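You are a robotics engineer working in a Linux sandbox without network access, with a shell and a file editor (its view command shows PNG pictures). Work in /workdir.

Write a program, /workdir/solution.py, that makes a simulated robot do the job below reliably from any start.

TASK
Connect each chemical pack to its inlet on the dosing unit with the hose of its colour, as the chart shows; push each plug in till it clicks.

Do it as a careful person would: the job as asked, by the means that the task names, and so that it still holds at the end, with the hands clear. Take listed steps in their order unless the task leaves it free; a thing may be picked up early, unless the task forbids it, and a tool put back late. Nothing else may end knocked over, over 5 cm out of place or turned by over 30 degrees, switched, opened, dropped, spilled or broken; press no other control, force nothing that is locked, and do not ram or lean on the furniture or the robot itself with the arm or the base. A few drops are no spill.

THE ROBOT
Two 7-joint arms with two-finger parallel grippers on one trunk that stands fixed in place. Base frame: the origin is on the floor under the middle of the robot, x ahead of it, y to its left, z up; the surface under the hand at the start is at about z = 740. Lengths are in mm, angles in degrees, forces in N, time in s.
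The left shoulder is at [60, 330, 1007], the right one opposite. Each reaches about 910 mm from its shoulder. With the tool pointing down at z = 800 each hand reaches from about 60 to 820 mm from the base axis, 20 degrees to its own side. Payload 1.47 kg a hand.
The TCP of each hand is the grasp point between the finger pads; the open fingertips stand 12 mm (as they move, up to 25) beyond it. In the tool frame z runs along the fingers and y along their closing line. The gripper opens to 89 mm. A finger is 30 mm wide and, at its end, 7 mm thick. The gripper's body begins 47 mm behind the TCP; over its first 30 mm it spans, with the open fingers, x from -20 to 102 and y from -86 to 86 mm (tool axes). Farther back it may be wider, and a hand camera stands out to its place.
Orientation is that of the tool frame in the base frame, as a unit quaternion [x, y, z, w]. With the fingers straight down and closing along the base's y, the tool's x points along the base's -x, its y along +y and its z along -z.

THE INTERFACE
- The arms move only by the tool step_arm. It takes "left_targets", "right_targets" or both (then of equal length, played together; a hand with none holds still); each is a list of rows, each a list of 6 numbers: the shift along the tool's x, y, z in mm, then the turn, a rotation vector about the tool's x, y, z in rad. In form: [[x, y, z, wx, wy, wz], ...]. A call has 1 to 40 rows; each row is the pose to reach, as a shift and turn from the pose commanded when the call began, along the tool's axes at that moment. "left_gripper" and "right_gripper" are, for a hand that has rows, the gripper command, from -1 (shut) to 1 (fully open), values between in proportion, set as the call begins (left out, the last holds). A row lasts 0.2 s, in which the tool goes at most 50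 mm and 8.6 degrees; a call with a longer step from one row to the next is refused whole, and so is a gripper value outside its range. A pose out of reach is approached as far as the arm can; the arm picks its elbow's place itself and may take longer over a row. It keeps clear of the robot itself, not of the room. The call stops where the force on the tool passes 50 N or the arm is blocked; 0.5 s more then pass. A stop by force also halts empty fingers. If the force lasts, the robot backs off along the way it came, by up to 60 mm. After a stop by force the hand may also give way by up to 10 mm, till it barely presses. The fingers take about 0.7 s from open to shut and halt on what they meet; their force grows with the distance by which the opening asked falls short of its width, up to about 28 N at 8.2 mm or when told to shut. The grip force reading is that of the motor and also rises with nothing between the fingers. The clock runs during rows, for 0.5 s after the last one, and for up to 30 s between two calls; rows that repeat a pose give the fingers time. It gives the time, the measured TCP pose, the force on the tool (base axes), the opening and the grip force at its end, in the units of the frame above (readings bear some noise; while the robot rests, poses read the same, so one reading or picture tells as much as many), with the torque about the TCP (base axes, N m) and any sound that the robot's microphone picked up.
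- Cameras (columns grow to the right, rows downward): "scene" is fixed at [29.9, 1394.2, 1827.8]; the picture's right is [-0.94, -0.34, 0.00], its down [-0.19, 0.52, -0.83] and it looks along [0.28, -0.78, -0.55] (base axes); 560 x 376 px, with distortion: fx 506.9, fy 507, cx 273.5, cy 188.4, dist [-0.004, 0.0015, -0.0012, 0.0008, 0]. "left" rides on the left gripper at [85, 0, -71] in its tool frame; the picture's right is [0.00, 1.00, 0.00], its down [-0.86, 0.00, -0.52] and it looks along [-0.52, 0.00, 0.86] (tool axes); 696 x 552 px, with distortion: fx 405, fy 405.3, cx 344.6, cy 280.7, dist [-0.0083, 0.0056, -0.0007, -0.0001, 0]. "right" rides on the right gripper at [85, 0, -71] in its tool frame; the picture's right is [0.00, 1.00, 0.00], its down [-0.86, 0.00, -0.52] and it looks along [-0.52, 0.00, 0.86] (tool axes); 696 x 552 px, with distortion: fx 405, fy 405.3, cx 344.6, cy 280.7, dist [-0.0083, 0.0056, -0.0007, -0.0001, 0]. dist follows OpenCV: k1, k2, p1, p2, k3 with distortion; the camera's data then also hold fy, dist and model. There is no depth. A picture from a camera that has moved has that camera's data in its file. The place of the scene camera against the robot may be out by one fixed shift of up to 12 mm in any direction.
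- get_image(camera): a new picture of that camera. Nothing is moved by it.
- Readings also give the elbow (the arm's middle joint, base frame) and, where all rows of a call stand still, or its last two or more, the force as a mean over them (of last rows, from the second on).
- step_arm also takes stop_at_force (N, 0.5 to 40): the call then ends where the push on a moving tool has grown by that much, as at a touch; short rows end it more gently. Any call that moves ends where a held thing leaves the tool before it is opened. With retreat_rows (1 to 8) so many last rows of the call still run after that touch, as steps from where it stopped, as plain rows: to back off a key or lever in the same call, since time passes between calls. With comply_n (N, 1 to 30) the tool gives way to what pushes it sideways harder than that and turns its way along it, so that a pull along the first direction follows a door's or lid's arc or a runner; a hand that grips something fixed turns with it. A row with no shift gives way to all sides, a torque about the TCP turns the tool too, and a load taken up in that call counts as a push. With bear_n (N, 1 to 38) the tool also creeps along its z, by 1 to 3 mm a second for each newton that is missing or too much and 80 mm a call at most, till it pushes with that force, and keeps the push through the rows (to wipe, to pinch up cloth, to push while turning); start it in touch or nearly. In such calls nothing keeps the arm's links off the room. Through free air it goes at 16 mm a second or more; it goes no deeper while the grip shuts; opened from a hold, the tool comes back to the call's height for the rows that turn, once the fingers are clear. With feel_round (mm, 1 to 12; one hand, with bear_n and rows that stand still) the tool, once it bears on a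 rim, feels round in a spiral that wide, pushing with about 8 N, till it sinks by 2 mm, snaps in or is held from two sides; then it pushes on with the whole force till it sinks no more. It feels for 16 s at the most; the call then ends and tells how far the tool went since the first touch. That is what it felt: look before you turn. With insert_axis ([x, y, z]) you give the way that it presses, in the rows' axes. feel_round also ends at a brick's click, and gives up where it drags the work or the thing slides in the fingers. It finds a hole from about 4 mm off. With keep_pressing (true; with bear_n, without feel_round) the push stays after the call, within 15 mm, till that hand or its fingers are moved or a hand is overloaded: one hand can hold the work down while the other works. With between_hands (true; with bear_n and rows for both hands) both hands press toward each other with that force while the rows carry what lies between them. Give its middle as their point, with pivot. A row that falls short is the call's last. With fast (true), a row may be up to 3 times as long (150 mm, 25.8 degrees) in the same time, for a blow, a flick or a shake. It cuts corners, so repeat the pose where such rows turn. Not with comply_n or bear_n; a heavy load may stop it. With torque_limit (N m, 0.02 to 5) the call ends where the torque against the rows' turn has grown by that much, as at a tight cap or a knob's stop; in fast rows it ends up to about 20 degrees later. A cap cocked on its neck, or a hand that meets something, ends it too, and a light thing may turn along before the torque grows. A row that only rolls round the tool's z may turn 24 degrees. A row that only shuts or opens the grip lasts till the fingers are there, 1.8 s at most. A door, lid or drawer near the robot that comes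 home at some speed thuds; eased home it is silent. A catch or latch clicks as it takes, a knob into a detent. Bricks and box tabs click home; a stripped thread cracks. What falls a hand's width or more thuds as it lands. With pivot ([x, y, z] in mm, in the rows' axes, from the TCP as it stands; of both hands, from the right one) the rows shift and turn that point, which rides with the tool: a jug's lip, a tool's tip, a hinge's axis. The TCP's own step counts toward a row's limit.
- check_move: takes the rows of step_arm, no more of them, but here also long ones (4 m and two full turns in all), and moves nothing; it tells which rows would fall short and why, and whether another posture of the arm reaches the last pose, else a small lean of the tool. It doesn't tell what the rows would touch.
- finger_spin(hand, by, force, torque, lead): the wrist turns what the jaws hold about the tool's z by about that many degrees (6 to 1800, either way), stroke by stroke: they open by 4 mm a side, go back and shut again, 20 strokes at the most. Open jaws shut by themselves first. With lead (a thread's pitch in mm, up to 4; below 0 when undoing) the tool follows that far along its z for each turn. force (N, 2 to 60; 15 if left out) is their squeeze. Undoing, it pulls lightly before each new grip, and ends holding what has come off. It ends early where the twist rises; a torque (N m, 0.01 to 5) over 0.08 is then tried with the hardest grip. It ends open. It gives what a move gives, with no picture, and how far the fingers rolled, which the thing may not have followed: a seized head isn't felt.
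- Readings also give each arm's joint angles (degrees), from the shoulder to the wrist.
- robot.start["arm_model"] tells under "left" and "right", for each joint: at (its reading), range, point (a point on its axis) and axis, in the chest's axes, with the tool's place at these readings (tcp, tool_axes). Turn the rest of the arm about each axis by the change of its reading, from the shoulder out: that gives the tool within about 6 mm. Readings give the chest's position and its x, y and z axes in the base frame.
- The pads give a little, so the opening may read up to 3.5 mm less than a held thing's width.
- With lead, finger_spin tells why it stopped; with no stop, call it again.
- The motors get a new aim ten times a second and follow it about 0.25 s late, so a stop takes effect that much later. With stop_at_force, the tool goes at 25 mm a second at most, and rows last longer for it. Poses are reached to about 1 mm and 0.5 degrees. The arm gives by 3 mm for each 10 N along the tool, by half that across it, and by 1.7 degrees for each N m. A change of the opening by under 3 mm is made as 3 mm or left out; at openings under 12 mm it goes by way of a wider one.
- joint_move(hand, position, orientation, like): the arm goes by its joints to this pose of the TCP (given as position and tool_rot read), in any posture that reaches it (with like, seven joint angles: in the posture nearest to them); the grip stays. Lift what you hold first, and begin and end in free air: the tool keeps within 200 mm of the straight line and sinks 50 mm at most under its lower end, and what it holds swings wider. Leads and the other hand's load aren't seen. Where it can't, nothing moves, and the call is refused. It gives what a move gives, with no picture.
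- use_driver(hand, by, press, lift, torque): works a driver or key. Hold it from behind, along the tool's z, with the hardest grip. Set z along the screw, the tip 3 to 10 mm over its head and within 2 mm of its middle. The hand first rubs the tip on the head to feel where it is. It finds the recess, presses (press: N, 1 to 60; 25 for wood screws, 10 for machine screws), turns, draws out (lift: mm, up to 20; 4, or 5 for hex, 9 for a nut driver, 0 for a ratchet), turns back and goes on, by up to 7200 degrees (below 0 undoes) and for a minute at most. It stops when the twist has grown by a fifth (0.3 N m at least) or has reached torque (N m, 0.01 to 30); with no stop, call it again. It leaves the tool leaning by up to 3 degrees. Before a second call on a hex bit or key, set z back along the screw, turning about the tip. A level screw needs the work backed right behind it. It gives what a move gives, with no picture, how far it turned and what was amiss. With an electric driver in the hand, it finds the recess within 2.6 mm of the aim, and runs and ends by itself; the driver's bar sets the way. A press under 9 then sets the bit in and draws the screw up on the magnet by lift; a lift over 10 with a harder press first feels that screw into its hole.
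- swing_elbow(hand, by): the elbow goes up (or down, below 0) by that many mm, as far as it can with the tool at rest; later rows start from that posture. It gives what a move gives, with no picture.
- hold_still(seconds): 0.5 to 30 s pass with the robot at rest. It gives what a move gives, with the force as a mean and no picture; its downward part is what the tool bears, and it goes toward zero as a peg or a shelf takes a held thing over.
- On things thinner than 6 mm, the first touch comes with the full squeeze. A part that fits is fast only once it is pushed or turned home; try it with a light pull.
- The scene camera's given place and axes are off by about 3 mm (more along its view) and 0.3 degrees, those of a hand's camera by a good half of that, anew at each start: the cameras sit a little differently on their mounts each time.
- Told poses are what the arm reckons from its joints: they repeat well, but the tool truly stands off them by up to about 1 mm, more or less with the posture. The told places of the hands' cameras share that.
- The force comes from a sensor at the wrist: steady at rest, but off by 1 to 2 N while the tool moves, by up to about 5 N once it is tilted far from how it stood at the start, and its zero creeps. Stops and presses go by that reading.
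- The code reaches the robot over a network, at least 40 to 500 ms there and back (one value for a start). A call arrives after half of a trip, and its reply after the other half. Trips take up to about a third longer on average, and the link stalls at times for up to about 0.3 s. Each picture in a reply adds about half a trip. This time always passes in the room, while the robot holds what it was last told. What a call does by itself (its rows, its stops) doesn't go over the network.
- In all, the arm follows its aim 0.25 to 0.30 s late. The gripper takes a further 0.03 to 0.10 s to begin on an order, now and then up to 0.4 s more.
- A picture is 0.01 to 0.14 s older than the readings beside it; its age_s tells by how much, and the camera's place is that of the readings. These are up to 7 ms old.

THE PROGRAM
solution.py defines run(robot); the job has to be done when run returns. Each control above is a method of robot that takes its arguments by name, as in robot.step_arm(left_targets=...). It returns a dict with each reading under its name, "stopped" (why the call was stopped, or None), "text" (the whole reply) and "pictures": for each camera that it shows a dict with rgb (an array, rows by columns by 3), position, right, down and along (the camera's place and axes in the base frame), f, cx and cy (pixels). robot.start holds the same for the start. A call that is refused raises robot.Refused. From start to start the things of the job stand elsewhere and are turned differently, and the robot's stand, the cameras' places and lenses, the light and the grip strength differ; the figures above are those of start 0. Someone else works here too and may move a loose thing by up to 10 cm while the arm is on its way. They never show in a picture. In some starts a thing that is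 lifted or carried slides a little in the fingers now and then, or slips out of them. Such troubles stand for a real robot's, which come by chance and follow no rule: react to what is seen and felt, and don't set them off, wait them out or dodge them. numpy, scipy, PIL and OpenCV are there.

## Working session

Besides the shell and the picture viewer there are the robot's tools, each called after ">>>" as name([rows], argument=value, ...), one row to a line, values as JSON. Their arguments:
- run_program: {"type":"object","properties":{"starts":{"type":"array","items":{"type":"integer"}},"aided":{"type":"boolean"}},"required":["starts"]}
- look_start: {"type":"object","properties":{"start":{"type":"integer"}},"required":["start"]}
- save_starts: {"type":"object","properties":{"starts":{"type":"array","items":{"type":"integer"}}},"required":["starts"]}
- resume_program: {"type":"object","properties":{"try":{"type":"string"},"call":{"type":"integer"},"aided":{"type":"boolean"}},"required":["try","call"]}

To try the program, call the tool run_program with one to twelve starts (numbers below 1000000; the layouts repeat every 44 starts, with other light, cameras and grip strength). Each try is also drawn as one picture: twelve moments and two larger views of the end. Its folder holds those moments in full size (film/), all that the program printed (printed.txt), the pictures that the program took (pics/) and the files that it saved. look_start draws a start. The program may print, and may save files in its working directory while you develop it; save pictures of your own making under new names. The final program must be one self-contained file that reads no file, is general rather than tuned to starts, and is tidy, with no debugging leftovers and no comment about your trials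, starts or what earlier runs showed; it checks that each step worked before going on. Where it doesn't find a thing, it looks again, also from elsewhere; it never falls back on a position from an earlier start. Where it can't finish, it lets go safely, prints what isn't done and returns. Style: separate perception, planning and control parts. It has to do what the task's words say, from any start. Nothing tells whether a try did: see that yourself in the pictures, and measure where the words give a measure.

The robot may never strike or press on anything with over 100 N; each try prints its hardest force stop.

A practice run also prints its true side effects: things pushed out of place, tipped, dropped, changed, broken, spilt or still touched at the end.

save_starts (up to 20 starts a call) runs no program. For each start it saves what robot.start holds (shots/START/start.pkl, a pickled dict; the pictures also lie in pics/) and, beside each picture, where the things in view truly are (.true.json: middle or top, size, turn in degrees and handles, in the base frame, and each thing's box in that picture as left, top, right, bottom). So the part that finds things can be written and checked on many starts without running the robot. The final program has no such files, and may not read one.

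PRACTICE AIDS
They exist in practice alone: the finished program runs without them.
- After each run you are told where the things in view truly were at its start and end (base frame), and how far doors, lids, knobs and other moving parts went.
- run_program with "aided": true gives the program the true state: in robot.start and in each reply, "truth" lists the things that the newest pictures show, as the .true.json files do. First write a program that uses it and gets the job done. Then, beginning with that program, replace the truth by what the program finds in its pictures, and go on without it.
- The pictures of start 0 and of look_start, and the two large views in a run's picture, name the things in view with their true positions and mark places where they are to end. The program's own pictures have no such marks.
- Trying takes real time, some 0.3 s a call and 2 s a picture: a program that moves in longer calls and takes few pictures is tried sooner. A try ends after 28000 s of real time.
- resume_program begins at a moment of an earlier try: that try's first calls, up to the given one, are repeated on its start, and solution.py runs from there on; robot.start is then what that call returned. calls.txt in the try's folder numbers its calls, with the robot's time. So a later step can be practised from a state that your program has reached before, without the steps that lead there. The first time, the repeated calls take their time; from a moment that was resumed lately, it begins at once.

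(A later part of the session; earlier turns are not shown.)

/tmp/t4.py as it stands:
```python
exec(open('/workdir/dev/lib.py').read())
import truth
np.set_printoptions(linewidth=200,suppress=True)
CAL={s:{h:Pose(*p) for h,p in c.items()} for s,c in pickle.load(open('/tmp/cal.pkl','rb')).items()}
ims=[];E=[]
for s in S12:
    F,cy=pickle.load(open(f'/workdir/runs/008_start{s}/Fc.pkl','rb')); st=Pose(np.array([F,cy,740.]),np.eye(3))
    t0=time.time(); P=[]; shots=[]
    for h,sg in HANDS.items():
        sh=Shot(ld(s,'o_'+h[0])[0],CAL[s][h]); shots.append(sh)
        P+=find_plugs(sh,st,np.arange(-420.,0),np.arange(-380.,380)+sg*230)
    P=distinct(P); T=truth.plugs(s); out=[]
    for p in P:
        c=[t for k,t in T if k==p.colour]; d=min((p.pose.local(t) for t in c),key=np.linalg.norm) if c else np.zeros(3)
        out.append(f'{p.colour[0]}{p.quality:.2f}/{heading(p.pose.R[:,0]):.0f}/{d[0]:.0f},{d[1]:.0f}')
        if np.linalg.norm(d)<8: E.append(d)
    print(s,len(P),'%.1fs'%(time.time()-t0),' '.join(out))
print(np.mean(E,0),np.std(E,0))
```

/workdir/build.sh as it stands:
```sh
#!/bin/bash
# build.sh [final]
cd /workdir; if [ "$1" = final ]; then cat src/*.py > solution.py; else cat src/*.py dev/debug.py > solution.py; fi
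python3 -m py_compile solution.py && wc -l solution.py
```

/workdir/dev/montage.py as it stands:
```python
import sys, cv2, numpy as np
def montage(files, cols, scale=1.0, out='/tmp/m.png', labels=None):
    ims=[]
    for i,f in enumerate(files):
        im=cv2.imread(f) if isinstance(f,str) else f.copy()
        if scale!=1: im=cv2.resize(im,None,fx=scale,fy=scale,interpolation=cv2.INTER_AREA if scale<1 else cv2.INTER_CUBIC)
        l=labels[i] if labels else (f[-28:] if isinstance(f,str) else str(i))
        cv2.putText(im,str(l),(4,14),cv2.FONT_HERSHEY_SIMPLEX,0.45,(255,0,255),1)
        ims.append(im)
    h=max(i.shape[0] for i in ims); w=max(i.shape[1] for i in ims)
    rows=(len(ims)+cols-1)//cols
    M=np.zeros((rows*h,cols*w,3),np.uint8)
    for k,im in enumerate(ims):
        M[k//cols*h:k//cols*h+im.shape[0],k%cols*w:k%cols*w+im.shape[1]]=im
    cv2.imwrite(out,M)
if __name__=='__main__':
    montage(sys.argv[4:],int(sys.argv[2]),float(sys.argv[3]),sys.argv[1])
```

```bash
cd /workdir && sed -n 1,290p src/e_job.py
```

```text
# ======================================================================================
# The job
# ======================================================================================

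MOST_STEPS = 40
SNAG = 7.0          # the pull at which a carried hose is taken to be caught on something
LOOSE = 5.0         # a plug that stands out so far has come out of its catch


@dataclass
class Hold:
    """A plug in a hand: its socket, its pose in the tool frame, and where it was picked up."""
    hand: str
    socket: Socket
    held: Pose
    origin: Pose
    free: np.ndarray = None     # the force reading just before its tip touched
    trail: list = None          # the tool poses by which it was carried, while it can go back that way

    def tool(self, plug_pose):
        return plug_pose @ self.held.inverse()

    def before(self, back, drop=0.0):
        """The tool pose that has the tip so far before the socket's mouth and below it."""
        return self.tool(self.socket.pose.slid([-back, 0.0, -drop] - TIP))


def between_pads(held):
    """A plug's pose in the tool frame, as the flat pads have to hold it."""
    along = unit(held.R[:, 0] * [1, 0, 1])
    return Pose(held.p * [1, 0, 1], np.column_stack([along, [0, 1, 0], np.cross(along, [0, 1, 0])]))


class Job:
    def __init__(self, robot):
        self.arms = Arms(robot)
        self.postures = {hand: self.arms.joints(hand) for hand in HANDS}
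        self.station = self.planner = None
        self.holds = {}

    # ----------------------------------------------------------------------- moving about

    def routes(self, goals, starts=None, openings=None):
        widths = {hand: round(max(self.arms.opening(hand), (openings or {}).get(hand, 0.0))) for hand in goals}
        return routes(starts or self.arms.aims, goals, self.station, widths)

    def move(self, goals, opening=None, **options):
        """Take hands through the air to their goals."""
        openings = {} if opening is None else dict.fromkeys(goals, opening)
        self.arms.travel(self.routes(goals, openings=openings), openings, **options)

    def take_turn(self, hand, goal, opening=None):
        """Bring one hand to a pose, with the other out of its way."""
        idle = next(other for other in HANDS if other != hand)
        if idle not in self.holds and HANDS[hand] * (goal.p - self.arms.pose(idle).p)[1] < 400.0:
            self.rise(idle)
            if self.arms.pose(idle).gap(parking(idle))[0] > 20.0:
                self.move({idle: parking(idle)})
        self.move({hand: goal}, opening)

    def rise(self, *hands):
        """Go up over everything on the table."""
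        goals = {hand: Pose(np.r_[tool.p[:2], TABLE + 290.0], tool.R)
                 for hand, tool in self.arms.aims.items() if hand in hands and tool.p[2] < TABLE + 260.0}
        if self.station:
            goals = {hand: self.station.backed_off(goal, FULL_OPENING, 30.0) for hand, goal in goals.items()}
        if goals:
            self.arms.play(self.routes(goals))

    def unwind(self, hand):
        """Bring an arm back into the posture that it began in."""
        self.rise(hand)
        home = Pose(np.array([350.0, 230.0 * HANDS[hand], 1120.0]), tool_axes(0.0, 0.0))
        self.arms.repose(hand, home, self.postures[hand])

    # ----------------------------------------------------------------------- the survey

    def find_packs(self):
        """Find the packs' sockets, and on the way how each hand's camera sits."""
        pictures = {hand: [self.arms.now["pictures"][hand]] for hand in HANDS}
        tools = {hand: self.arms.pose(hand) for hand in HANDS}
        views = [(330, 150, 1000, 24), (340, 290, 980, 24), (300, 220, 1060, 15), (330, 370, 1000, 28), (380, 130, 1040, 12)]
        for count, (x, y, z, tilt) in enumerate(views, 1):
            self.move({hand: Pose(np.array([x, side * y, z], float), tool_axes(side * max(y - 250, 0) / 4, tilt))
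                       for hand, side in HANDS.items()}, FULL_OPENING)
            for hand in HANDS:
                pictures[hand].append(self.arms.picture(hand))
            if count < 2:
                continue
            for hand in HANDS:
                self.arms.camera_errors[hand] = camera_error([Shot(p) for p in pictures[hand]], tools[hand])
            packs = locate_packs([Shot(p, self.arms.camera_errors[hand]) for hand in HANDS for p in pictures[hand][1:]])
            if len(packs) == len(COLOURS) and (all(self.arms.camera_errors.values()) or count == len(views)):
                return packs
        raise Trouble("the packs were not all found")

    def survey(self):
        """Find all sockets, and from the chart the inlet of each colour."""
        packs = self.find_packs()
        frame = station_frame(packs.values())
        self.station = Station(frame, [Socket(colour, "pack", Pose(p, frame.R)) for colour, p in packs.items()])
        out = np.abs(frame.local(list(packs.values()))[:, 1]).mean()
        shots = []
        for side_step in (30.0, -80.0):
            self.move({hand: self.station.pose(110.0, side * (out + side_step), 105.0, 30.0, side * 10.0) for hand, side in HANDS.items()})
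            shots += [self.arms.look(hand) for hand in HANDS]
        for colour, point in packs.items():
            near = [shot for shot in shots if abs(frame.local(shot.camera.p)[1] - frame.local(point)[1]) < 200.0]
            found = locate_socket(near, Pose(point, frame.R), PACK_DISC_R)
            packs[colour] = point if found is None else found
        frame = station_frame(packs.values())
        self.station = Station(frame, [Socket(colour, "pack", Pose(p, frame.R)) for colour, p in packs.items()])
        shots = []
        for attempt, (back, side, height) in enumerate(((115.0, 50.0, 100.0), (150.0, 30.0, 115.0), (90.0, 70.0, 95.0))):
            for sign in (1.0, -1.0):
                self.take_turn("left", self.station.pose(back, sign * side, height, 32.0))
                shots.append(self.arms.look("left"))
            self.rise("left")
            self.take_turn("left", self.station.pose(120.0 - 20.0 * attempt, 15.0 * attempt, 380.0 - 15.0 * attempt, 52.0))
            chart = chart_numbers(self.arms.look("left"), frame)
            inlets = [Pose(p, frame.R) for p in locate_inlets(shots, frame, packs)]
            match = read_chart(chart, [inlet_number(shots, inlet) for inlet in inlets])
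            if match:
                self.station.sockets += [Socket(colour, "inlet", inlets[index]) for colour, index in match.items()]
                self.planner = Planner(self.station)
                return
        raise Trouble("the chart could not be matched to the inlets")

    # ----------------------------------------------------------------------- looking at the table

    def loose_plugs(self, shot, middle, reach=400.0):
        """The plugs that a picture shows on the table round a point."""
        seats = [s for s in self.station.sockets if s.state != "empty"]

        def seated(plug):
            return any(np.linalg.norm(shot.project(s.seat.p) - shot.project(plug.pose.p)) * shot.pixel_size(s.seat.p) < 16.0
                       for s in seats if s.colour == plug.colour)

        colours = [colour for colour in COLOURS if self.station.free_sockets(colour)]
        plugs = find_plugs(shot, *table_span(self.station.frame, middle, reach, reach), colours)
        return [plug for plug in plugs if self.station.back(plug.pose.p) < TABLE_DEPTH - 2.0 and not seated(plug)]

    def look_over(self, again):
        """See the whole table from above; each time that it is asked again, from elsewhere."""
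        back, side = ((130.0, 230.0), (150.0, 340.0), (100.0, 160.0))[again % 3]
        self.rise(*HANDS)
        for hand in HANDS:
            if np.abs(self.arms.joints(hand) - self.postures[hand])[[0, 2]].max() > 45.0:
                self.unwind(hand)
        self.move({hand: self.station.pose(back, sign * side, 330.0, -15.0, sign * 8.0) for hand, sign in HANDS.items()}, FULL_OPENING)
        shots, plugs = [self.arms.look(hand) for hand in HANDS], []
        for plug in distinct([plug for shot in shots for plug in self.loose_plugs(shot, shot.camera.p)]):
            if sum(p.colour == plug.colour for p in plugs) < len(self.station.free_sockets(plug.colour)):
                plugs.append(plug)
        return Scene(plugs, shots)

    def look_down(self, grasp, height, aside):
        """A picture from over what a grasp is to take, and so far aside from the station."""
        over = Pose(grasp.thing.p + height * UP, tool_axes(tool_angles(grasp.tool.R)[0], -12.0)).slid([-25.0, 0.0, 0.0])
        self.take_turn(grasp.hand, self.station.backed_off(over.shifted(-aside * self.station.frame.R[:, 0]), 30, 15.0), grasp.opening)
        shot = self.arms.look(grasp.hand)
        return Scene(self.loose_plugs(shot, grasp.thing.p, 140.0), [shot])

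    def inspect_plug(self, grasp):
        """Look at a plug from close by, in two views; return the grasp that suits it as it lies now."""
        hand, end, colour = grasp.hand, grasp.end, grasp.end.socket.colour
        options = plugging_grasps if grasp.kind == "plug" else shifting_grasps
        for height, aside in ((125.0, 30.0), (150.0, 55.0)):
            scene = self.look_down(grasp, height, aside)
            plug = min((p for p in scene.plugs if p.colour == colour), key=lambda p: p.pose.gap(grasp.thing)[0], default=None)
            if plug is None:
                continue
            if plug.pose.gap(grasp.thing)[0] > 25.0:
                raise Moved()
            end.plug = plug
            grasp = self.planner.best(g for g in options(self.station, scene, end) if g.hand == hand) or grasp
            self.move({hand: grasp.hover})
            scene.shots.append(self.arms.look(hand))
            fitted = lying_plug(scene.shots, plug)
            if fitted.quality > 0.5:
                plug.pose = fitted.pose
                grasp = self.planner.best(g for g in options(self.station, scene, end) if g.hand == hand)
                if grasp is None:
                    end.socket.misses += 1
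                    raise Trouble(f"the {colour} plug is hemmed in")
                return grasp
        raise Trouble(f"the {colour} plug was not made out")

    def inspect_hose(self, grasp):
        """Look at a hose from close by; return the grasp that suits it as it lies now."""
        colour, along = grasp.end.socket.colour, grasp.thing.R[:, 0]
        scene = self.look_down(grasp, 110.0, 0.0)
        stretches = hose_stretches(scene.shots[0], *table_span(self.station.frame, grasp.thing.p, 70.0, 70.0), colour)
        stretches = [(leading(s, along), grasp.beyond - grasp.thing.local(s.p)[0]) for s in stretches if s.gap(grasp.thing)[0] < 40.0]
        found = self.planner.best(g for g in dragging_grasps(self.station, scene, grasp.end, stretches) if g.hand == grasp.hand)
        if found is None:
            raise Trouble(f"the {colour} hose cannot be pinched there")
        return found

    # ----------------------------------------------------------------------- taking hold and letting go

    def take(self, grasp):
        """Come down round a plug or a hose and shut the fingers on it."""
        hand = grasp.hand
        self.move({hand: grasp.hover}, grasp.opening)
        short = self.arms.descend(hand, grasp.tool)
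        if short > 2.5:
            raise Trouble("the fingers came down on something")
        if short > 0.0:
            self.arms.nudge(hand, 0.7 * UP)
        self.arms.grip(hand, 0.0)
        if not self.arms.holds(hand, grasp.width):
            raise Trouble(f"the fingers shut to {self.arms.opening(hand):.1f} mm, not on {grasp.width:.0f}")

    def let_go(self, hand):
        self.arms.grip(hand, 28.0)
        self.arms.play({hand: [self.arms.aims[hand].slid([0.0, 0.0, -HOVER])]}, step=12.0)
        self.holds.pop(hand, None)

    def lay_down(self, hand):
        """Set whatever a hand holds on the table under it, and draw back."""
        tool = self.arms.aims[hand]
        if self.arms.asked[hand] == 0.0 and self.arms.opening(hand) > 3.0 and lowest_point(tool, 18) > 4.0:
            self.arms.descend(hand, tool.shifted((2.0 - lowest_point(tool, 18)) * UP))
        if self.arms.asked[hand] == 0.0 or lowest_point(self.arms.aims[hand], 18) < 50.0:
            self.let_go(hand)

    def relocate(self, grasp):
        """Move an end of a hose to where its plug can be taken for plugging."""
        grasp = self.inspect_hose(grasp) if grasp.kind == "drag" else self.inspect_plug(grasp)
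        hand, end = grasp.hand, grasp.end
        place = self.planner.place(end, grasp)
        if place is None:
            raise Trouble(f"there is no room to lay the {end.socket.colour} plug down")
        self.take(grasp)
        down = grasp.tool_for(place.pose)
        up, raised, over = moving_stops(self.station, grasp, place)
        self.arms.travel({hand: [up, raised] + self.routes({hand: over}, {hand: raised})[hand] + [down.shifted(20.0 * UP)]}, stop_at_force=SNAG)
        self.arms.descend(hand, down)
        self.let_go(hand)
        end.socket.misses = 0

    # ----------------------------------------------------------------------- connecting a hose

    def pick_up(self, grasp):
        try:
            grasp = self.inspect_plug(grasp)
            self.take(grasp)
        except Trouble:
            grasp.end.socket.misses += 1
            raise
        held = between_pads(self.arms.pose(grasp.hand).inverse() @ grasp.thing)
        self.holds[grasp.hand] = Hold(grasp.hand, grasp.end.socket, held, grasp.thing)

    def carry(self, goals):
        """Take the held plugs over these poses, with a little slack in their hose."""
        stops = {hand: [hold.tool(pose) for pose in carry_stops(self.station, self.arms.aims[hand] @ hold.held, goals[hand],
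                                                                24.0 / len(goals), hold.socket.snags)]
                 for hand, hold in self.holds.items()}
        paths = {hand: poses[:2] for hand, poses in stops.items()}
        for k in (2, 3):
            legs = self.routes({hand: poses[k] for hand, poses in stops.items()}, {hand: poses[k - 1] for hand, poses in stops.items()})
            paths = {hand: path + legs[hand] for hand, path in paths.items()}
        for hand, hold in self.holds.items():
            hold.trail = paths[hand]
        try:
            self.arms.travel(paths, stop_at_force=SNAG)
        except Trouble:
            self.check_holds()
            for hold in self.holds.values():
                hold.socket.snags += 1
            raise

    def check_holds(self):
        for hold in self.holds.values():
            if hold.socket.state == "empty" and not self.arms.holds(hold.hand, 2 * BARREL_R):
                raise Trouble(f"the {hold.socket.colour} plug slipped from the {hold.hand} hand")

    def sight(self, hold):
        """From in front of a socket, see how the plug sits in the fingers and where the hole is."""
        hand, socket = hold.hand, hold.socket
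        for back, drop, search in ((60.0, 10.0, 9.0), (80.0, 14.0, 16.0), (48.0, 15.0, 16.0)):
            self.move({hand: hold.before(back, drop)}, stop_at_force=SNAG)
            self.check_holds()
            shot, tool = self.arms.look(hand), self.arms.pose(hand)
            plug, hole = held_plug(shot, socket.colour, tool @ hold.held), find_socket(shot, socket.pose, socket.radius, search)
            if plug is not None and hole is not None:
                socket.pose, hold.held = Pose(hole, socket.pose.R), between_pads(tool.inverse() @ plug)
```

```bash
cd /workdir && sed -n 290,530p src/e_job.py; cat src/d_control.py
```

```text
                socket.pose, hold.held = Pose(hole, socket.pose.R), between_pads(tool.inverse() @ plug)
                if (self.station.clearance(hold.before(-SPIGOT), 18) < -4.0 or tool_angles(hold.before(0.0).R)[1] > PLUGGING_TILT + 12.0
                        or self.arms.opening(hand) > 2 * BARREL_R + 0.4):
                    raise Trouble(f"the {socket.colour} plug has slid too far in the fingers")
                return
        raise Trouble(f"the {socket.colour} plug and its {socket.kind} were not made out together")

    def depth(self, hold):
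        """How far the tip of a held plug is in its socket."""
        return float(hold.socket.pose.local((self.arms.pose(hold.hand) @ hold.held).apply(TIP))[0])

    def push(self, hold, depth, most):
        """Push a held plug so deep into its socket, with at most this force; return whether it got there or clicked."""
        if hold.socket.state != "clicked" and self.arms.push(
                hold.hand, hold.before(-depth), hold.socket.pose.R, hold.held.apply(TIP), hold.free, most):
            hold.socket.state = "clicked"
        return hold.socket.state == "clicked" or self.depth(hold) > depth - 0.5

    def withdraw(self, hold):
        """Draw a held plug out of its socket and back from it."""
        if hold.free is not None:
            self.arms.unload(hold.hand, hold.socket.pose.R, hold.free)
        hold.socket.state = "empty"
        self.arms.travel({hold.hand: [self.arms.aims[hold.hand].shifted(-(self.depth(hold) + 45.0) * hold.socket.pose.R[:, 0])]},
                         step=4.0, stop_at_force=25.0)

    def enter(self, hold):
        """Put the tip of a held plug so far into its socket that it stays there."""
        hand, socket = hold.hand, hold.socket
        for attempt in range(3):
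            if attempt:
                self.withdraw(hold)
                self.sight(hold)
            self.arms.travel({hand: [hold.before(15.0), hold.before(3.0)]}, stop_at_force=SNAG)
            self.check_holds()
            hold.free = self.arms.force(hand)
            self.arms.play({hand: [hold.before(-7.0)]}, step=1.5, stop_at_force=6.0)
            if not self.push(hold, 7.0, 14.0):
                self.arms.unload(hand, socket.pose.R, hold.free)
                self.arms.feel_round(hand, socket.pose.R[:, 0])
                if not self.push(hold, 7.0, 16.0):
                    continue
            if socket.state == "empty":
                socket.state = "entered"
            return
        raise Trouble(f"the {socket.colour} plug did not go into its {socket.kind}")

    def press_home(self, hold):
        """Push a plug that has entered its socket till it clicks, and let go of it; one that sticks is entered anew."""
        hand, socket = hold.hand, hold.socket
        others = Station(self.station.frame, [s if s is not socket else Socket(s.colour, s.kind, s.pose) for s in self.station.sockets])
        for attempt in range(3):
            if socket.state == "clicked" or not self.arms.holds(hand, 2 * BARREL_R):
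                break
            if attempt:
                self.withdraw(hold)
                self.sight(hold)
                self.enter(hold)
            self.push(hold, SPIGOT + min(others.clearance(hold.before(-SPIGOT), 18), 3.0), 27.0)
        self.arms.unload(hand, socket.pose.R, hold.free)
        self.let_go(hand)
        for other in self.holds.values():
            other.trail = None

    def connect(self):
        """Carry the held plugs to their sockets, enter them all, and only then push them home.

        If one slips from its hand the other is still plugged, so that the hose cannot fall off the table.
        """
        try:
            holds = list(self.holds.values())
            self.carry({hold.hand: hold.socket.pose.slid([-70.0, 0.0, 0.0] - TIP) for hold in holds})
            self.move({hold.hand: hold.before(60.0, 10.0) for hold in holds}, stop_at_force=SNAG)
            for step in (self.sight, self.enter, self.press_home):
                for hold in holds:
                    step(hold)
        except Trouble:
            kept = [hold for hold in self.holds.values() if self.arms.holds(hold.hand, 2 * BARREL_R)]
            if len(kept) != 1 or len(self.holds) != 2:
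                raise
            self.connect_alone(kept[0])

    def connect_alone(self, hold):
        """Go on with one plug after the other was lost."""
        idle = next(hand for hand in HANDS if hand != hold.hand)
        print(f"The {hold.socket.colour} plug slipped from the {idle} hand.")
        self.let_go(idle)
        self.rise(idle)
        self.move({idle: parking(idle)})
        if hold.socket.state == "empty":
            if self.arms.pose(hold.hand).gap(hold.before(0.0))[0] < 30.0:
                self.withdraw(hold)
            self.sight(hold)
            self.enter(hold)
        self.press_home(hold)

    def bring_back(self):
        """Take the held plugs away from the sockets, to where their hose lies quietly on the table."""
        for hold in self.holds.values():
            if self.depth(hold) > -44.0 and self.arms.pose(hold.hand).gap(hold.before(0.0))[0] < 50.0:
                self.withdraw(hold)
        if all((self.arms.pose(hand) @ hold.held).gap(hold.origin)[0] < 10.0 for hand, hold in self.holds.items()):
            return
        trails = {hand: hold.trail for hand, hold in self.holds.items()}
        if all(trails.values()):
            gaps = np.sum([[pose.gap(self.arms.pose(hand))[0] for pose in trail] for hand, trail in trails.items()], axis=0)
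            self.arms.travel({hand: trail[max(gaps.argmin() - 1, 0)::-1] for hand, trail in trails.items()}, stop_at_force=SNAG)
            return
        for hand, hold in self.holds.items():
            rest = laid_out(self.station, hold.socket)
            place = self.planner.place(End(hold.socket, None, rest))
            hold.held = plugging_tool(rest).inverse() @ rest
            self.carry({hand: place.pose if place else rest})

    # ----------------------------------------------------------------------- checking

    def check_socket(self, socket):
        """How far the plug in a socket stands out, seen from close by; None if it does not show.

        A socket is noted as empty only where it was in plain view.
        """
        hand, bare = self.station.hand_for(socket), 0
        for aside, up in ((0.0, 70.0), (25.0, 60.0), (-25.0, 45.0)):
            self.take_turn(hand, self.station.backed_off(plugging_tool(socket.seat).shifted([0.0, aside, up]), 28, 15.0), 28.0)
            shot = self.arms.look(hand)
            out = plug_standoff(shot, socket.colour, socket.seat)
            if out is not None:
                return out
            bare += is_bare(shot, socket.colour, socket.seat, socket.radius)
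        if bare > 1:
            socket.state = "empty"
        return None

    def press_again(self, socket):
        """Take a fresh hold of a plug that is in its socket but has not clicked, and push."""
        hand, out = self.station.hand_for(socket), self.check_socket(socket)
        if socket.state == "empty":
            return
        out = LOOSE if out is None else out
        tool = plugging_tool(socket.seat.slid([-max(out, 0.0) - 2.0, 0.0, 0.0]))
        self.move({hand: tool.slid([0.0, 0.0, -HOVER])})
        if self.arms.descend(hand, tool) > 2.5:
            raise Trouble("the fingers came down on something")
        free = self.arms.force(hand)
        self.arms.grip(hand, 0.0)
        self.holds[hand] = Hold(hand, socket, tool.inverse() @ socket.seat.slid([-out, 0.0, 0.0]), socket.seat, free)
        self.press_home(self.holds[hand])

    def check_all(self):
        """Look along the station and note every plug that has come out again."""
        self.arms.popped = False
        for hand, side in HANDS.items():
            own, doubtful = [s for s in self.station.sockets if side * self.station.y(s) > 0], []
            for kind in ("pack", "inlet"):
                group = [s for s in own if s.kind == kind]
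                middle = np.mean([self.station.y(s) for s in group])
                self.take_turn(hand, self.station.pose(75.0, middle, 165.0, 8.0, side * 8.0), FULL_OPENING)
                shot = self.arms.look(hand)
                doubtful += [s for s in group if s.state == "clicked" and ((out := plug_standoff(shot, s.colour, s.seat)) is None or out > LOOSE)]
            self.rise(hand)
            for socket in doubtful:
                if (self.check_socket(socket) or 0.0) > LOOSE:
                    socket.state = "entered"
                self.rise(*HANDS)

    # ----------------------------------------------------------------------- the whole job

    def next_step(self, again):
        """Do one step towards the end; False if none was found."""
        for socket in self.station.sockets:
            if socket.state == "entered" and socket.presses < 3:
                socket.presses += 1
                self.press_again(socket)
                return True
        grasps = self.planner.next_grasps(self.look_over(again))
        if grasps and grasps[0].kind != "plug":
            self.planner.moves += grasps
            self.relocate(grasps[0])
        elif grasps:
            for grasp in grasps:
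                self.pick_up(grasp)
            self.connect()
        return bool(grasps)

    def make_safe(self):
        """Lay down what the hands hold, and take them clear of everything."""
        for hand, hold in list(self.holds.items()):
            if hold.socket.state == "clicked" or not self.arms.holds(hand, 2 * BARREL_R):
                with suppress(Trouble):
                    self.let_go(hand)
        with suppress(Trouble):
            self.rise(*(hand for hand in HANDS if self.holds and hand not in self.holds))
            if self.holds:
                self.bring_back()
        for hand in HANDS:
            with suppress(Trouble):
                self.lay_down(hand)
        self.holds.clear()
        with suppress(Trouble):
            self.rise(*HANDS)

    def done(self):
        return self.planner is not None and all(socket.state == "clicked" for socket in self.station.sockets)

    def work(self):
        self.survey()
        idle = 0
        for _ in range(MOST_STEPS):
            try:
                if self.done() or self.arms.popped or idle == 2:
                    self.check_all()
                    if self.done():
                        return
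                idle = 0 if self.next_step(idle) else idle + 1
                if idle > 3:
                    return
            except Moved:
                self.make_safe()
            except Trouble as trouble:
                print("Trying anew:", trouble)
                self.make_safe()
                if "fell short" in str(trouble):
                    for hand in HANDS:
                        with suppress(Trouble):
                            self.unwind(hand)


def run(robot):
    job = Job(robot)
    try:
        job.work()
    except Trouble as trouble:
        print("Stopped:", trouble)
    job.make_safe()
    if job.done():
        print("All four hoses are connected; all eight plugs clicked.")
    elif job.planner is None:
        print("Not done: no hose is connected.")
    else:
        print("Not done:", ", ".join(f"the {s.colour} hose at its {s.kind}" for s in job.station.sockets if s.state != "clicked"))


# ======================================================================================
# Control
# ======================================================================================

# How far an arm that holds a plug yields to each newton, in the axes of the socket: it sags as it pushes.
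GIVE = np.array([[0.6, 0.0, 0.28], [0.0, 0.1, 0.0], [0.28, 0.0, 0.42]])


class Arms:
    """Moves, readings and pictures; aims are the poses that the hands were last told to take."""

    def __init__(self, robot):
        self.robot = robot
        self.now = dict(robot.start)
        self.aims = {hand: self.pose(hand) for hand in HANDS}
        self.asked = {hand: self.opening(hand) for hand in HANDS}
        self.camera_errors = dict.fromkeys(HANDS)
        self.clicks = 0
        self.popped = False         # whether a plug was heard to come out

    def call(self, control, **arguments):
        try:
            reply = getattr(self.robot, control)(**arguments)
        except self.robot.Refused as refusal:
            raise Trouble(f"{control} was refused: {refusal}") from None
        self.clicks += any(word in str(reply.get("heard")) for word in ("snap", "click"))
        self.popped |= "pop" in str(reply.get("heard"))
        self.now.update(reply)
        return reply

    def pose(self, hand):
        return Pose(np.array(self.now[hand + "_position"], float), Rotation.from_quat(self.now[hand + "_tool_rot"]).as_matrix())

    def force(self, hand):
        return np.array(self.now[hand + "_wrist_force"], float)

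    def opening(self, hand):
        return float(self.now[hand + "_opening"])

    def joints(self, hand):
        return np.array(self.now[hand + "_joint angles"], float)

    def holds(self, hand, width):
        """Whether the fingers are shut on something of about this width."""
        return self.asked[hand] == 0.0 and width - 3.2 < self.opening(hand) < width + 1.8

    def picture(self, hand):
        return self.call("get_image", camera=hand)["pictures"][hand]

    def look(self, hand):
        return Shot(self.picture(hand), self.camera_errors[hand])

    def rows(self, paths, step):
        """The waypoints of the hands, filled in to rows that are short enough."""
        rows = [{hand: self.aims[hand] for hand in paths}]
        for k in range(max(map(len, paths.values()))):
            starts, goals = rows[-1], {hand: path[min(k, len(path) - 1)] for hand, path in paths.items()}
            count = max(int(np.ceil((np.array([starts[hand].gap(goals[hand]) for hand in paths]) / [step, 8.0]).max())), 1)
            rows += [{hand: starts[hand].towards(goals[hand], n / count) for hand in paths} for n in range(1, count + 1)]
        return rows

    def play(self, paths, openings=None, step=45.0, **options):
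        """Lead the hands through their waypoints together; False if a force, a block or a slip stopped them."""
        rows, openings = self.rows(paths, step), openings or {}
        self.asked.update(openings)
        for first in range(0, len(rows) - 1, 20):
            some = rows[first or 1:first + 21]
            arguments = {f"{hand}_gripper": 2.0 * opening / FULL_OPENING - 1.0 for hand, opening in openings.items()}
            for hand in paths:
                if self.aims[hand].gap(rows[first][hand])[0] > 6.0:
                    raise Trouble(f"the {hand} arm fell short")
                steps = [self.aims[hand].inverse() @ row[hand] for row in some]
                arguments[hand + "_targets"] = [[*map(float, s.p), *map(float, Rotation.from_matrix(s.R).as_rotvec())] for s in steps]
            stopped = self.call("step_arm", **arguments, **options)["stopped"]
            for hand in paths:
                distance, angle = some[-1][hand].gap(self.pose(hand))
                arrived = not stopped and distance < 1.6 and angle < 1.2
                self.aims[hand] = some[-1][hand].towards(self.pose(hand), 0.35 if arrived else 1.0)
            if stopped:
                return False
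        return True

    def travel(self, paths, openings=None, **options):
        """Play a move through free air and see that it arrived."""
        if not self.play(paths, openings, **options):
            raise Trouble("a move through the air was stopped")
        for hand, path in paths.items():
            distance, angle = self.pose(hand).gap(path[-1])
            if distance > 6.0 or angle > 3.0:
                raise Trouble(f"the {hand} arm fell short")

    def nudge(self, hand, by, **options):
        """Shift the aim of a hand that may be pressing on something."""
        return self.play({hand: [self.aims[hand].shifted(by)] * 2}, **options)

    def grip(self, hand, opening):
        self.play({hand: [self.aims[hand]] * 3}, {hand: opening})

    def repose(self, hand, goal, like):
        """Go to a pose by the joints, into the posture nearest to the given one."""
        self.call("joint_move", hand=hand, position=[float(v) for v in goal.p], like=[float(v) for v in like],
                  orientation=[float(v) for v in Rotation.from_matrix(goal.R).as_quat()])
        self.aims[hand] = self.pose(hand)

    def descend(self, hand, goal):
        """Go to a pose among things, gently at the end; return how far short of it a touch stopped the hand."""
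        start = self.aims[hand]
        near = goal.towards(start, min(8.0 / max(start.gap(goal)[0], 1e-6), 1.0))
        if self.play({hand: [near]}, step=5.0, stop_at_force=4.0) and self.play({hand: [goal]}, step=1.4, stop_at_force=3.0):
            return 0.0
        return self.pose(hand).gap(goal)[0]

    def feel_round(self, hand, axis):
        """Feel round with the tip of a held plug till it sinks into the hole."""
        self.play({hand: [self.aims[hand]] * 2}, bear_n=9.0, feel_round=5.0,
                  insert_axis=[float(v) for v in axis @ self.pose(hand).R])

    def push(self, hand, goal, axes, tip, free, most):
        """Push along a socket's axis in small steps, till it clicks, the tool is level with the goal or the push is too hard.

        Loads across the axis would wedge the plug: they are given way to before the push grows. The tool is
        kept to the goal's axes by turning it about the tip; free is the force reading out of touch.
        Returns whether it clicked.
        """
        clicks = self.clicks
        for _ in range(30):
            tool, aim, load = self.pose(hand), self.aims[hand], (self.force(hand) - free) @ axes
            if self.clicks > clicks or -load[0] > most or (goal.p - tool.p) @ axes[:, 0] < 0.0:
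                break
            harder = np.interp(np.linalg.norm(load[1:]), [2.5, 6.0], [3.5, 0.0])
            step = axes @ GIVE @ [harder, *np.clip(0.45 * load[1:], -3.0, 3.0)]
            turned = aim.R @ tool.R.T @ tool.towards(goal, 0.4).R
            if not self.play({hand: [Pose(aim.apply(tip) + step - turned @ tip, turned)] * 2}):
                break
        return self.clicks > clicks

    def unload(self, hand, axes, free):
        """Ease off a push on a socket with these axes."""
        for _ in range(4):
            load = (self.force(hand) - free) @ axes
            if np.linalg.norm(load) < 4.0:
                return
            self.nudge(hand, axes @ GIVE @ (0.7 * load))
```

```bash
cd /workdir && ls runs | tail -30; cat dev/resume.sh dev/debug.py; cat dev/hl.sh dev/show.sh; cat runs/017_start13/printed.txt | head -80
```

```text
011_start28
011_start5
011_start6
011_start9
012_start1
012_start10
012_start12
012_start13
012_start17
012_start21
012_start23
012_start28
012_start29
012_start5
013_start17
014_start11
014_start12
014_start13
014_start14
014_start16
014_start17
014_start18
014_start23
014_start28
014_start3
014_start4
014_start8
015_start13
016_start13
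017_start13
#!/bin/bash
# resume.sh RUN n : build with the state saved at call n
cd /workdir; ./build.sh >/dev/null
l=$(grep "^$2 " runs/$1/states.txt | tail -1); [ -z "$l" ] && { cut -d' ' -f1 runs/$1/states.txt | xargs; exit; }
echo "RESUME = ${l#* }" >> solution.py; echo -e "$3" >> solution.py; grep -E "^ *$2\b" runs/$1/calls.txt | cut -c1-100


# ---- development hooks (not in the final program)
import pickle as _pk, time as _time, traceback as _tb, os as _os
MOST_STEPS = 26
_LOG = open("log.txt", "w"); _T0 = _time.time(); _STATE = {"n": 0}
def _fmt(v):
    if isinstance(v, Pose): return "P(%s|%s)" % (" ".join("%.1f" % x for x in v.p), " ".join("%.1f" % x for x in (tool_angles(v.R) if v.R[2, 2] < 0 else Rotation.from_matrix(v.R).as_euler("ZYX", degrees=True))))
    if isinstance(v, Plug): return "Plug(%s %s q%.2f)" % (v.colour, _fmt(v.pose), v.quality)
    if isinstance(v, Grasp): return "Grasp(%s %s %s %s c%.1f b%.0f)" % (v.kind, v.end.socket.colour, v.hand, _fmt(v.tool), v.cost, v.beyond)
    if isinstance(v, Hold): return "Hold(%s %s %s)" % (v.hand, _fmt(v.socket), _fmt(v.held))
    if isinstance(v, End): return "%s" % v.socket.colour[0]
    if isinstance(v, Socket): return "%s-%s@%s:%s" % (v.colour, v.kind, _fmt(v.pose.p), v.state)
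    if isinstance(v, Scene): return "Scene(%s)" % " ".join("%s:%.0f,%.0f/%.0f" % (p.colour[0], p.pose.p[0], p.pose.p[1], heading(p.pose.R[:, 0])) for p in v.plugs)
    if isinstance(v, np.ndarray): return "[" + " ".join("%.1f" % x for x in v.ravel()[:8]) + "]"
    if isinstance(v, float): return "%.2f" % v
    if isinstance(v, (list, tuple)): return "(" + ", ".join(_fmt(x) for x in v[:9]) + ")"
    if isinstance(v, dict): return "{" + ", ".join("%s:%s" % (k, _fmt(x)) for k, x in v.items()) + "}"
    if isinstance(v, (Job, Arms, Shot, Station, Planner)): return ""
    return str(v)
def _log(*a):
    _LOG.write("#%d %s\n" % (_STATE["n"], " ".join(_fmt(x) for x in a))); _LOG.flush()
def _wrap(owner, name, args=True, result=True):
    f = owner[name] if isinstance(owner, dict) else getattr(owner, name)
    def g(*a, **k):
        if args: _log(">", name, [x for x in a if not isinstance(x, (Job, Arms, Scene, Shot, Station, Planner))])
        r = f(*a, **k)
        if result: _log("<", name, r)
        return r
    if isinstance(owner, dict): owner[name] = g
    else: setattr(owner, name, g)
for _n in ("look_over", "inspect_plug", "inspect_hose", "check_socket", "find_packs"): _wrap(Job, _n, args=False)
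_wrap(Planner, "next_grasps", args=False)
_cg = costs_of_going_first
def costs_of_going_first(layout):
    r = _cg(layout); _log("order", " ".join("%s%.0f" % (e[0].socket.colour[0], c) for e, c in zip(layout.hoses, r))); return r
_ti = Tangle.__init__
def _ti2(self, *a):
    _ti(self, *a); _log("tangle", " ".join("%s/%s@%.0f" % (c.top[0], c.under[0], c.y) for c in self.crossings))
Tangle.__init__ = _ti2
_rl = Job.relocate
_pl = Planner.place
def _pl2(self, end, grasp=None):
    r = _pl(self, end, grasp)
    _log("   . place", end.socket.colour, end.socket.kind, grasp and grasp.kind, grasp and self.price(grasp), r and (r.pose, float(r.cost), float(r.lift), r.unties)); return r
Planner.place = _pl2
_ps = plug_standoff
def plug_standoff(shot, colour, seat):
    r = _ps(shot, colour, seat); _log("standoff", shot.tag, colour, r); return r
for _n in ("connect", "connect_alone", "press_again", "check_all", "unwind", "enter", "press_home", "withdraw", "bring_back", "make_safe"): _wrap(Job, _n, result=False)
_wrap(Arms, "descend", args=False); _wrap(Arms, "feel_round", result=False)
for _n in ("read_chart", "camera_error"): _wrap(globals(), _n, args=False)
_push = Job.push
def _push2(self, hold, depth, most):
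    r = _push(self, hold, depth, most); _log("< push", hold.socket.state, "depth", self.depth(hold), "F", self.arms.force(hold.hand) - hold.free); return r
Job.push = _push2
_fit = fit_plug
def fit_plug(shots, colour, guess, spread, **k):
    r = _fit(shots, colour, guess, spread, **k)
    if spread is not ROUGHLY_FLAT:
        _log("fit", "table", [s.tag for s in shots], r, "delta", guess.inverse() @ r.pose)
    return r
_hp = held_plug
def held_plug(shot, colour, guess):
    r = _hp(shot, colour, guess); _log("held", shot.tag, colour, None if r is None else guess.inverse() @ r); return r
_fs = find_socket
def find_socket(shot, face, radius, search):
    r = _fs(shot, face, radius, search)
    if search > 8: _log("hole", shot.tag, None if r is None else r - face.p)
    return r
_init = Shot.__init__
def _shot_init(self, picture, error=None):
    _init(self, picture, error); self.tag = picture.get("tag", -1)
Shot.__init__ = _shot_init
_tinit = Trouble.__init__
def _trouble(self, *a):
    _tinit(self, *a); _log("TROUBLE", *a)
Trouble.__init__ = _trouble
Moved.__init__ = lambda self: _log("MOVED")
_call = Arms.call
def _traced(self, control, **a):
    r = _call(self, control, **a); _STATE["n"] += 1
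    if control == "get_image":
        p = r["pictures"][a["camera"]]; p["tag"] = _STATE["n"]
        cv2.imwrite("p%03d.png" % _STATE["n"], p["rgb"][..., ::-1])
    else:
        for h in HANDS:
            if h + "_targets" in a or a.get("hand") == h:
                _log("   .", h[0], len(a.get(h + "_targets", [])), self.pose(h), "F", self.force(h), "o%.1f" % self.opening(h), "J", " ".join("%.0f" % j for j in self.joints(h)), "t%.0f/%.0f" % (r["t"], _time.time() - _T0), r["stopped"] or "", r.get("heard") or "")
        if r.get("heard") and r["heard"] != "snap": _log("HEARD", r["heard"])
    with open("replies.pkl", "ab") as f:
        _pk.dump((control, a, {k: ({c: {q: w for q, w in p.items() if q != "rgb"} for c, p in v.items()} if k == "pictures" else v) for k, v in r.items()}), f)
    return r
Arms.call = _traced
def _dump(job):
    P = lambda p: None if p is None else (p.p.tolist(), p.R.tolist())
    return dict(frame=P(job.station.frame), sockets=[(s.colour, s.kind, P(s.pose), s.state) for s in job.station.sockets],
                errors={h: P(e) for h, e in job.arms.camera_errors.items()}, postures={h: j.tolist() for h, j in job.postures.items()})
_next = Job.next_step
def _next2(self, again):
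    open("states.txt", "a").write("%d %r\n" % (_STATE["n"], _dump(self)))
    return _next(self, again)
Job.next_step = _next2
_survey = Job.survey
def _survey2(self):
    d = globals().get("RESUME")
    if not d: return _survey(self)
    P = lambda p: Pose(np.array(p[0]), np.array(p[1]))
    self.station = Station(P(d["frame"]), [Socket(c, k, P(p), st) for c, k, p, st in d["sockets"]]); self.planner = Planner(self.station)
    self.arms.camera_errors = {h: P(e) for h, e in d["errors"].items()}; self.postures = {h: np.array(j) for h, j in d["postures"].items()}
Job.survey = _survey2
_run = run
def run(robot):
    _pk.dump(robot.start, open("start.pkl", "wb"))
    try: _run(robot)
    except Exception:
        _log(_tb.format_exc()); print(_tb.format_exc()[-700:])
    _log("END"); print("calls", _STATE["n"], "real %.0f s" % (_time.time() - _T0))
#!/bin/bash
# hl.sh run [from to]: terse log
awk -v a=${2:-0} -v b=${3:-99999} '{n=substr($1,2)+0; if(n>=a&&n<=b) print}' /workdir/runs/$1/log.txt | grep -v '  \. \|fit table\|descend 0.00\|hoses_in_order\|> enter\|> press_home\|> connect\|camera_error\|find_packs\|read_chart\|< inspect_plug\|fit socket' | sed 's/Grasp//g; s/\.[0-9]\([ |)]\)/\1/g' | cut -c1-${4:-170}
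#!/bin/bash
# show.sh run from to
awk -v a=$2 -v b=$3 '{n=substr($1,2)+0; if(n>=a&&n<=b) print}' /workdir/runs/$1/log.txt | sed 's/stopped in row/STOP/; s/ ([a-z]* hand): the force on the tool changed by as much as was asked.*comm[^;]*//; s/ J [-0-9 ]* t/ t/' | cut -c1-${4:-150}
Not done: the blue hose at its pack, the blue hose at its inlet
calls 42 real 653 s
```

```bash
cd /workdir && cat dev/lib.py dev/t4.py dev/seq.py dev/ed.py; ls runs/017_start13 runs/017_start13/pics runs/017_start13/film
```

```text
import sys, glob, pickle, json, time
sys.path.insert(0,'/workdir/dev')
for _f in sorted(glob.glob('/workdir/src/*.py')): exec(compile(open(_f).read(),_f,'exec'))
from montage import montage
S12=[0,1,2,5,6,7,9,15,20,21,26,28]
def tool_of(r,h): return Pose(np.array(r[h+'_position'],float),Rotation.from_quat(r[h+'_tool_rot']).as_matrix())
def ld(s,n): return pickle.load(open(f'/workdir/runs/008_start{s}/{n}.pkl','rb'))
def calib(s):
    out={}
    for h in HANDS:
        ps=[ld(s,f'{n}_{h[0]}') for n in('w','n0','n1','o')]
        out[h]=camera_error([Shot(p[0]) for p in ps],tool_of(ps[0][1],h))
    return out
def draw_fit(shot,plug,half=None,out=280,show='rgb'):
    c=shot.project(plug.pose.p); size=shot.pixel_size(plug.pose.p); half=half or 34/size; k=out/(2*half)
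    M=np.array([[k,0,-k*(c[0]-half)],[0,k,-k*(c[1]-half)]])
    src=shot.rgb[...,::-1] if show=='rgb' else cv2.cvtColor((shot.colours[plug.colour]*255).astype(np.uint8),cv2.COLOR_GRAY2BGR)
    im=cv2.warpAffine(np.ascontiguousarray(src),M,(out,out),flags=cv2.INTER_CUBIC)
    if show=='rgb': im=np.clip(255*(im/255.)**0.75,0,255).astype(np.uint8)
    pts,_=plug_outline(shot,plug.pose)
    extra=[[x,y,0] for x,y in((29,3.75),(29,-3.75),(-23,3.6),(-23,-3.6))]
    for uv in shot.project(plug.pose.apply(np.vstack([pts,extra]))): cv2.circle(im,tuple(np.round((M@np.r_[uv,1])*4).astype(int).tolist()),4,(255,0,255),-1,shift=2)
    return im
class Run:
    def __init__(s,name):
        s.d='/workdir/runs/'+name; s.R=[None]
        with open(s.d+'/replies.pkl','rb') as f:
            while True:
                try: s.R.append(pickle.load(f))
                except EOFError: break
        s.start=pickle.load(open(s.d+'/start.pkl','rb'))
        s.err={}
        d=eval(open(s.d+'/states.txt').readline().split(' ',1)[1])   # RESUME-safe
        s.err={h:Pose(np.array(e[0]),np.array(e[1])) for h,e in d['errors'].items()}
        for h in []:
            ns=[n for n in range(1,7) if s.R[n][0]=='get_image' and s.R[n][1]['camera']==h]
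            s.err[h]=camera_error([Shot(s.start['pictures'][h])]+[Shot(s.pic(n)) for n in ns],tool_of(s.start,h))
    def hand(s,n): return s.R[n][1]['camera']
    def pic(s,n):
        p=dict(s.R[n][2]['pictures'][s.hand(n)]); p['rgb']=cv2.imread(s.d+'/p%03d.png'%n)[...,::-1].copy(); return p
    def shot(s,n): return Shot(s.pic(n),s.err[s.hand(n)])
    def tool(s,n,h=None):
        h=h or s.hand(n)
        while h+'_position' not in s.R[n][2]: n-=1
        return tool_of(s.R[n][2],h)
    def lines(s,key): return [l for l in open(s.d+'/log.txt') if key in l]
NOMINAL=plugging_tool(Pose(np.zeros(3),np.eye(3))).inverse()
def restore(name,k):
    lines=open(f'/workdir/runs/{name}/states.txt').read().splitlines(); n,d=lines[k].split(' ',1); d=eval(d)
    P=lambda p: Pose(np.array(p[0]),np.array(p[1]))
    return int(n),Station(P(d['frame']),[Socket(c,kk,P(p),st) for c,kk,p,st in d['sockets']])
def scene_at(r,name,n):
    """the look_over that ended with picture n"""
    ks=[k for k,l in enumerate(open(f'/workdir/runs/{name}/states.txt')) if int(l.split()[0])<n]
    _,st=restore(name,ks[-1]); job=Job.__new__(Job); job.station=st
    shots=[r.shot(n-1),r.shot(n)]; plugs=[]
    for plug in distinct([p for sh in shots for p in job.loose_plugs(sh,sh.camera.p)]):
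        if sum(p.colour==plug.colour for p in plugs)<len(st.free_sockets(plug.colour)): plugs.append(plug)
    return st,Scene(plugs,shots)
def top_view(st,scene,k=1.0):
    xs,ys=np.arange(10,-340,-1/k),np.arange(640,-640,-1/k)
    pts=st.frame.apply(grid(xs,ys,[HOSE_R])); out=[]
    for sh in scene.shots:
        uv=sh.project(pts).astype(np.float32); out.append(cv2.remap(np.ascontiguousarray(sh.rgb[...,::-1]),uv[...,0],uv[...,1],cv2.INTER_LINEAR))
    im=np.where((ys>0)[None,:,None],out[0],out[-1]).copy()
    px=lambda p:(int((640-st.frame.local(p)[1])*k),int((10-st.frame.local(p)[0])*k))
    return im,px
exec(open('/workdir/dev/t7.py').read().split("if __name__=='__main__':\n    ims")[0])
ims=[]
for arg in sys.argv[1:]:
    if ':' in arg:
        name,k=arg.split(':'); r=Run(name); n=int(r.lines('< look_over')[int(k)].split()[0][1:]); st,sc=scene_at(r,name,n)
    else: st,sc=start_station(int(arg))
    pl=Planner(st); t=time.time(); gs=pl.next_grasps(sc); t1=time.time()-t
    sc.tangle=pl.layout.tangle; im,px=draw_tangle(st,sc); txt=''
    for ends in pl.layout.hoses:
        for e in ends:
            g=pl.grasp_for(e)
            if pl.layout.knots(e): g=pl.moving_grasp(e)
            if g is None: txt+=' NONE'+e.socket.colour; continue
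            if g.kind!='plug':
                p=pl.place(e,g); cv2.circle(im,px(g.thing.p),12,(0,0,0),2)
                txt+=' %s%s:%s%.0f+%.0f%s'%(e.socket.colour[0],st.hand_for(e.socket)[0].upper(),g.kind[0],pl.price(g),p.cost if p else 999,'U' if p and p.unties else '')
                if p:
                    cv2.arrowedLine(im,px((e.plug.pose if e.plug else g.thing).p),px(p.pose.p),(255,0,255),2); cv2.line(im,px(p.pose.apply([-25,0,0])),px(p.pose.apply([25,0,0])),(0,0,0),2)
                    if e is gs[0].end and e.socket.colour in sc.tangle.courses:
                        c=sc.tangle.courses[e.socket.colour]; b=np.c_[c.xs,c.ys,np.full(len(c.xs),9.)][::int(st.side(e.socket))][::12]
                        q=st.frame.inverse()@p.pose
                        a=moved_hose(b,level(st.frame.inverse()@g.thing),g.beyond,q.p[None],heading(q.R[:,0]))[0]
                        for v in st.frame.apply(a): cv2.circle(im,px(v),2,(255,255,255),-1); cv2.circle(im,px(v),3,(0,0,0),1)
    for g in gs: cv2.circle(im,px(g.thing.p),20,(0,0,255),2)
    print(arg,txt,[(g.kind,g.end.socket.colour,g.hand) for g in gs],'%.1f s'%t1)
    cv2.putText(im,arg,(110,290),0,.8,(255,0,255),2)
    ims.append(cv2.resize(im[:300,100:1180],None,fx=.68,fy=.68,interpolation=cv2.INTER_AREA))
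if len(ims)%2: ims.append(ims[0]*0)
cv2.imwrite('/workdir/dev/m.png',np.vstack([np.hstack(ims[i:i+2]) for i in range(0,len(ims),2)]))
exec(open('/workdir/dev/lib.py').read())
import re
name=sys.argv[1]; a=int(sys.argv[2]) if len(sys.argv)>2 else 0; cnt=int(sys.argv[3]) if len(sys.argv)>3 else 10
r=Run(name); _,st=restore(name,0); ims=[]
L=open(r.d+'/log.txt').read().splitlines()
for l in [l for l in L if '< look_over' in l][a:a+cnt]:
    n=int(l.split()[0][1:]); sc=Scene([],[r.shot(n-1),r.shot(n)]); im,px=top_view(st,sc)
    g=[x for x in L if x.startswith('#%d < next_grasps'%n)]
    txt=''
    for m in re.finditer(r'Grasp\((\w+) (\w+) (\w+) P\(([-\d.]+) ([-\d.]+)',g[0] if g else ''):
        cv2.circle(im,px(np.array([float(m[4]),float(m[5]),750.])),22,(255,0,255),3); txt=m[1]+' '+m[2]
    o=[x.split('order')[1] for x in L if x.startswith('#%d order'%n)]
    cv2.putText(im,'%d %s %s'%(n,txt,o[0] if o else ''),(5,340),0,1.0,(255,255,255),2)
    ims.append(cv2.resize(im,None,fx=.55,fy=.55,interpolation=cv2.INTER_AREA))
if len(ims)%2: ims.append(ims[0]*0)
cv2.imwrite('/workdir/dev/m.png',np.vstack([np.hstack(ims[i:i+2]) for i in range(0,len(ims),2)]))
import re
def sub(path, old, new, count=1):
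    s=open(path).read()
    assert s.count(old)>=1, (path, old[:60])
    open(path,'w').write(s.replace(old,new,count))
def between(path, start, end, new):
    s=open(path).read()
    i=s.index(start); j=s.index(end,i) if end else len(s)
    open(path,'w').write(s[:i]+new+s[j:])
B,C,E='src/b_perception.py','src/c_planning.py','src/e_job.py'

# ---- perception
runs/017_start13:
calls.txt
film
film.png
log.txt
p003.png
p004.png
p007.png
p020.png
p021.png
p023.png
p024.png
p026.png
p029.png
p033.png
p035.png
p038.png
p039.png
p041.png
p042.png
pics
printed.txt
replies.pkl
solution.py
start.pkl
states.txt

runs/017_start13/film:
00_0s.png
01_23s.png
02_52s.png
03_87s.png
04_116s.png
05_159s.png
06_219s.png
07_277s.png
08_355s.png
09_466s.png
10_580s.png
11_682s.png

runs/017_start13/pics:
346_left.json
346_left.png
347_right.json
347_right.png
350_right.json
350_right.png
365_left.json
365_left.png
366_right.json
366_right.png
368_left.json
368_left.png
369_right.json
369_right.png
371_left.json
371_left.png
374_left.json
374_left.png
378_right.json
378_right.png
380_right.json
380_right.png
384_left.json
384_left.png
385_right.json
385_right.png
387_left.json
387_left.png
388_right.json
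388_right.png
```

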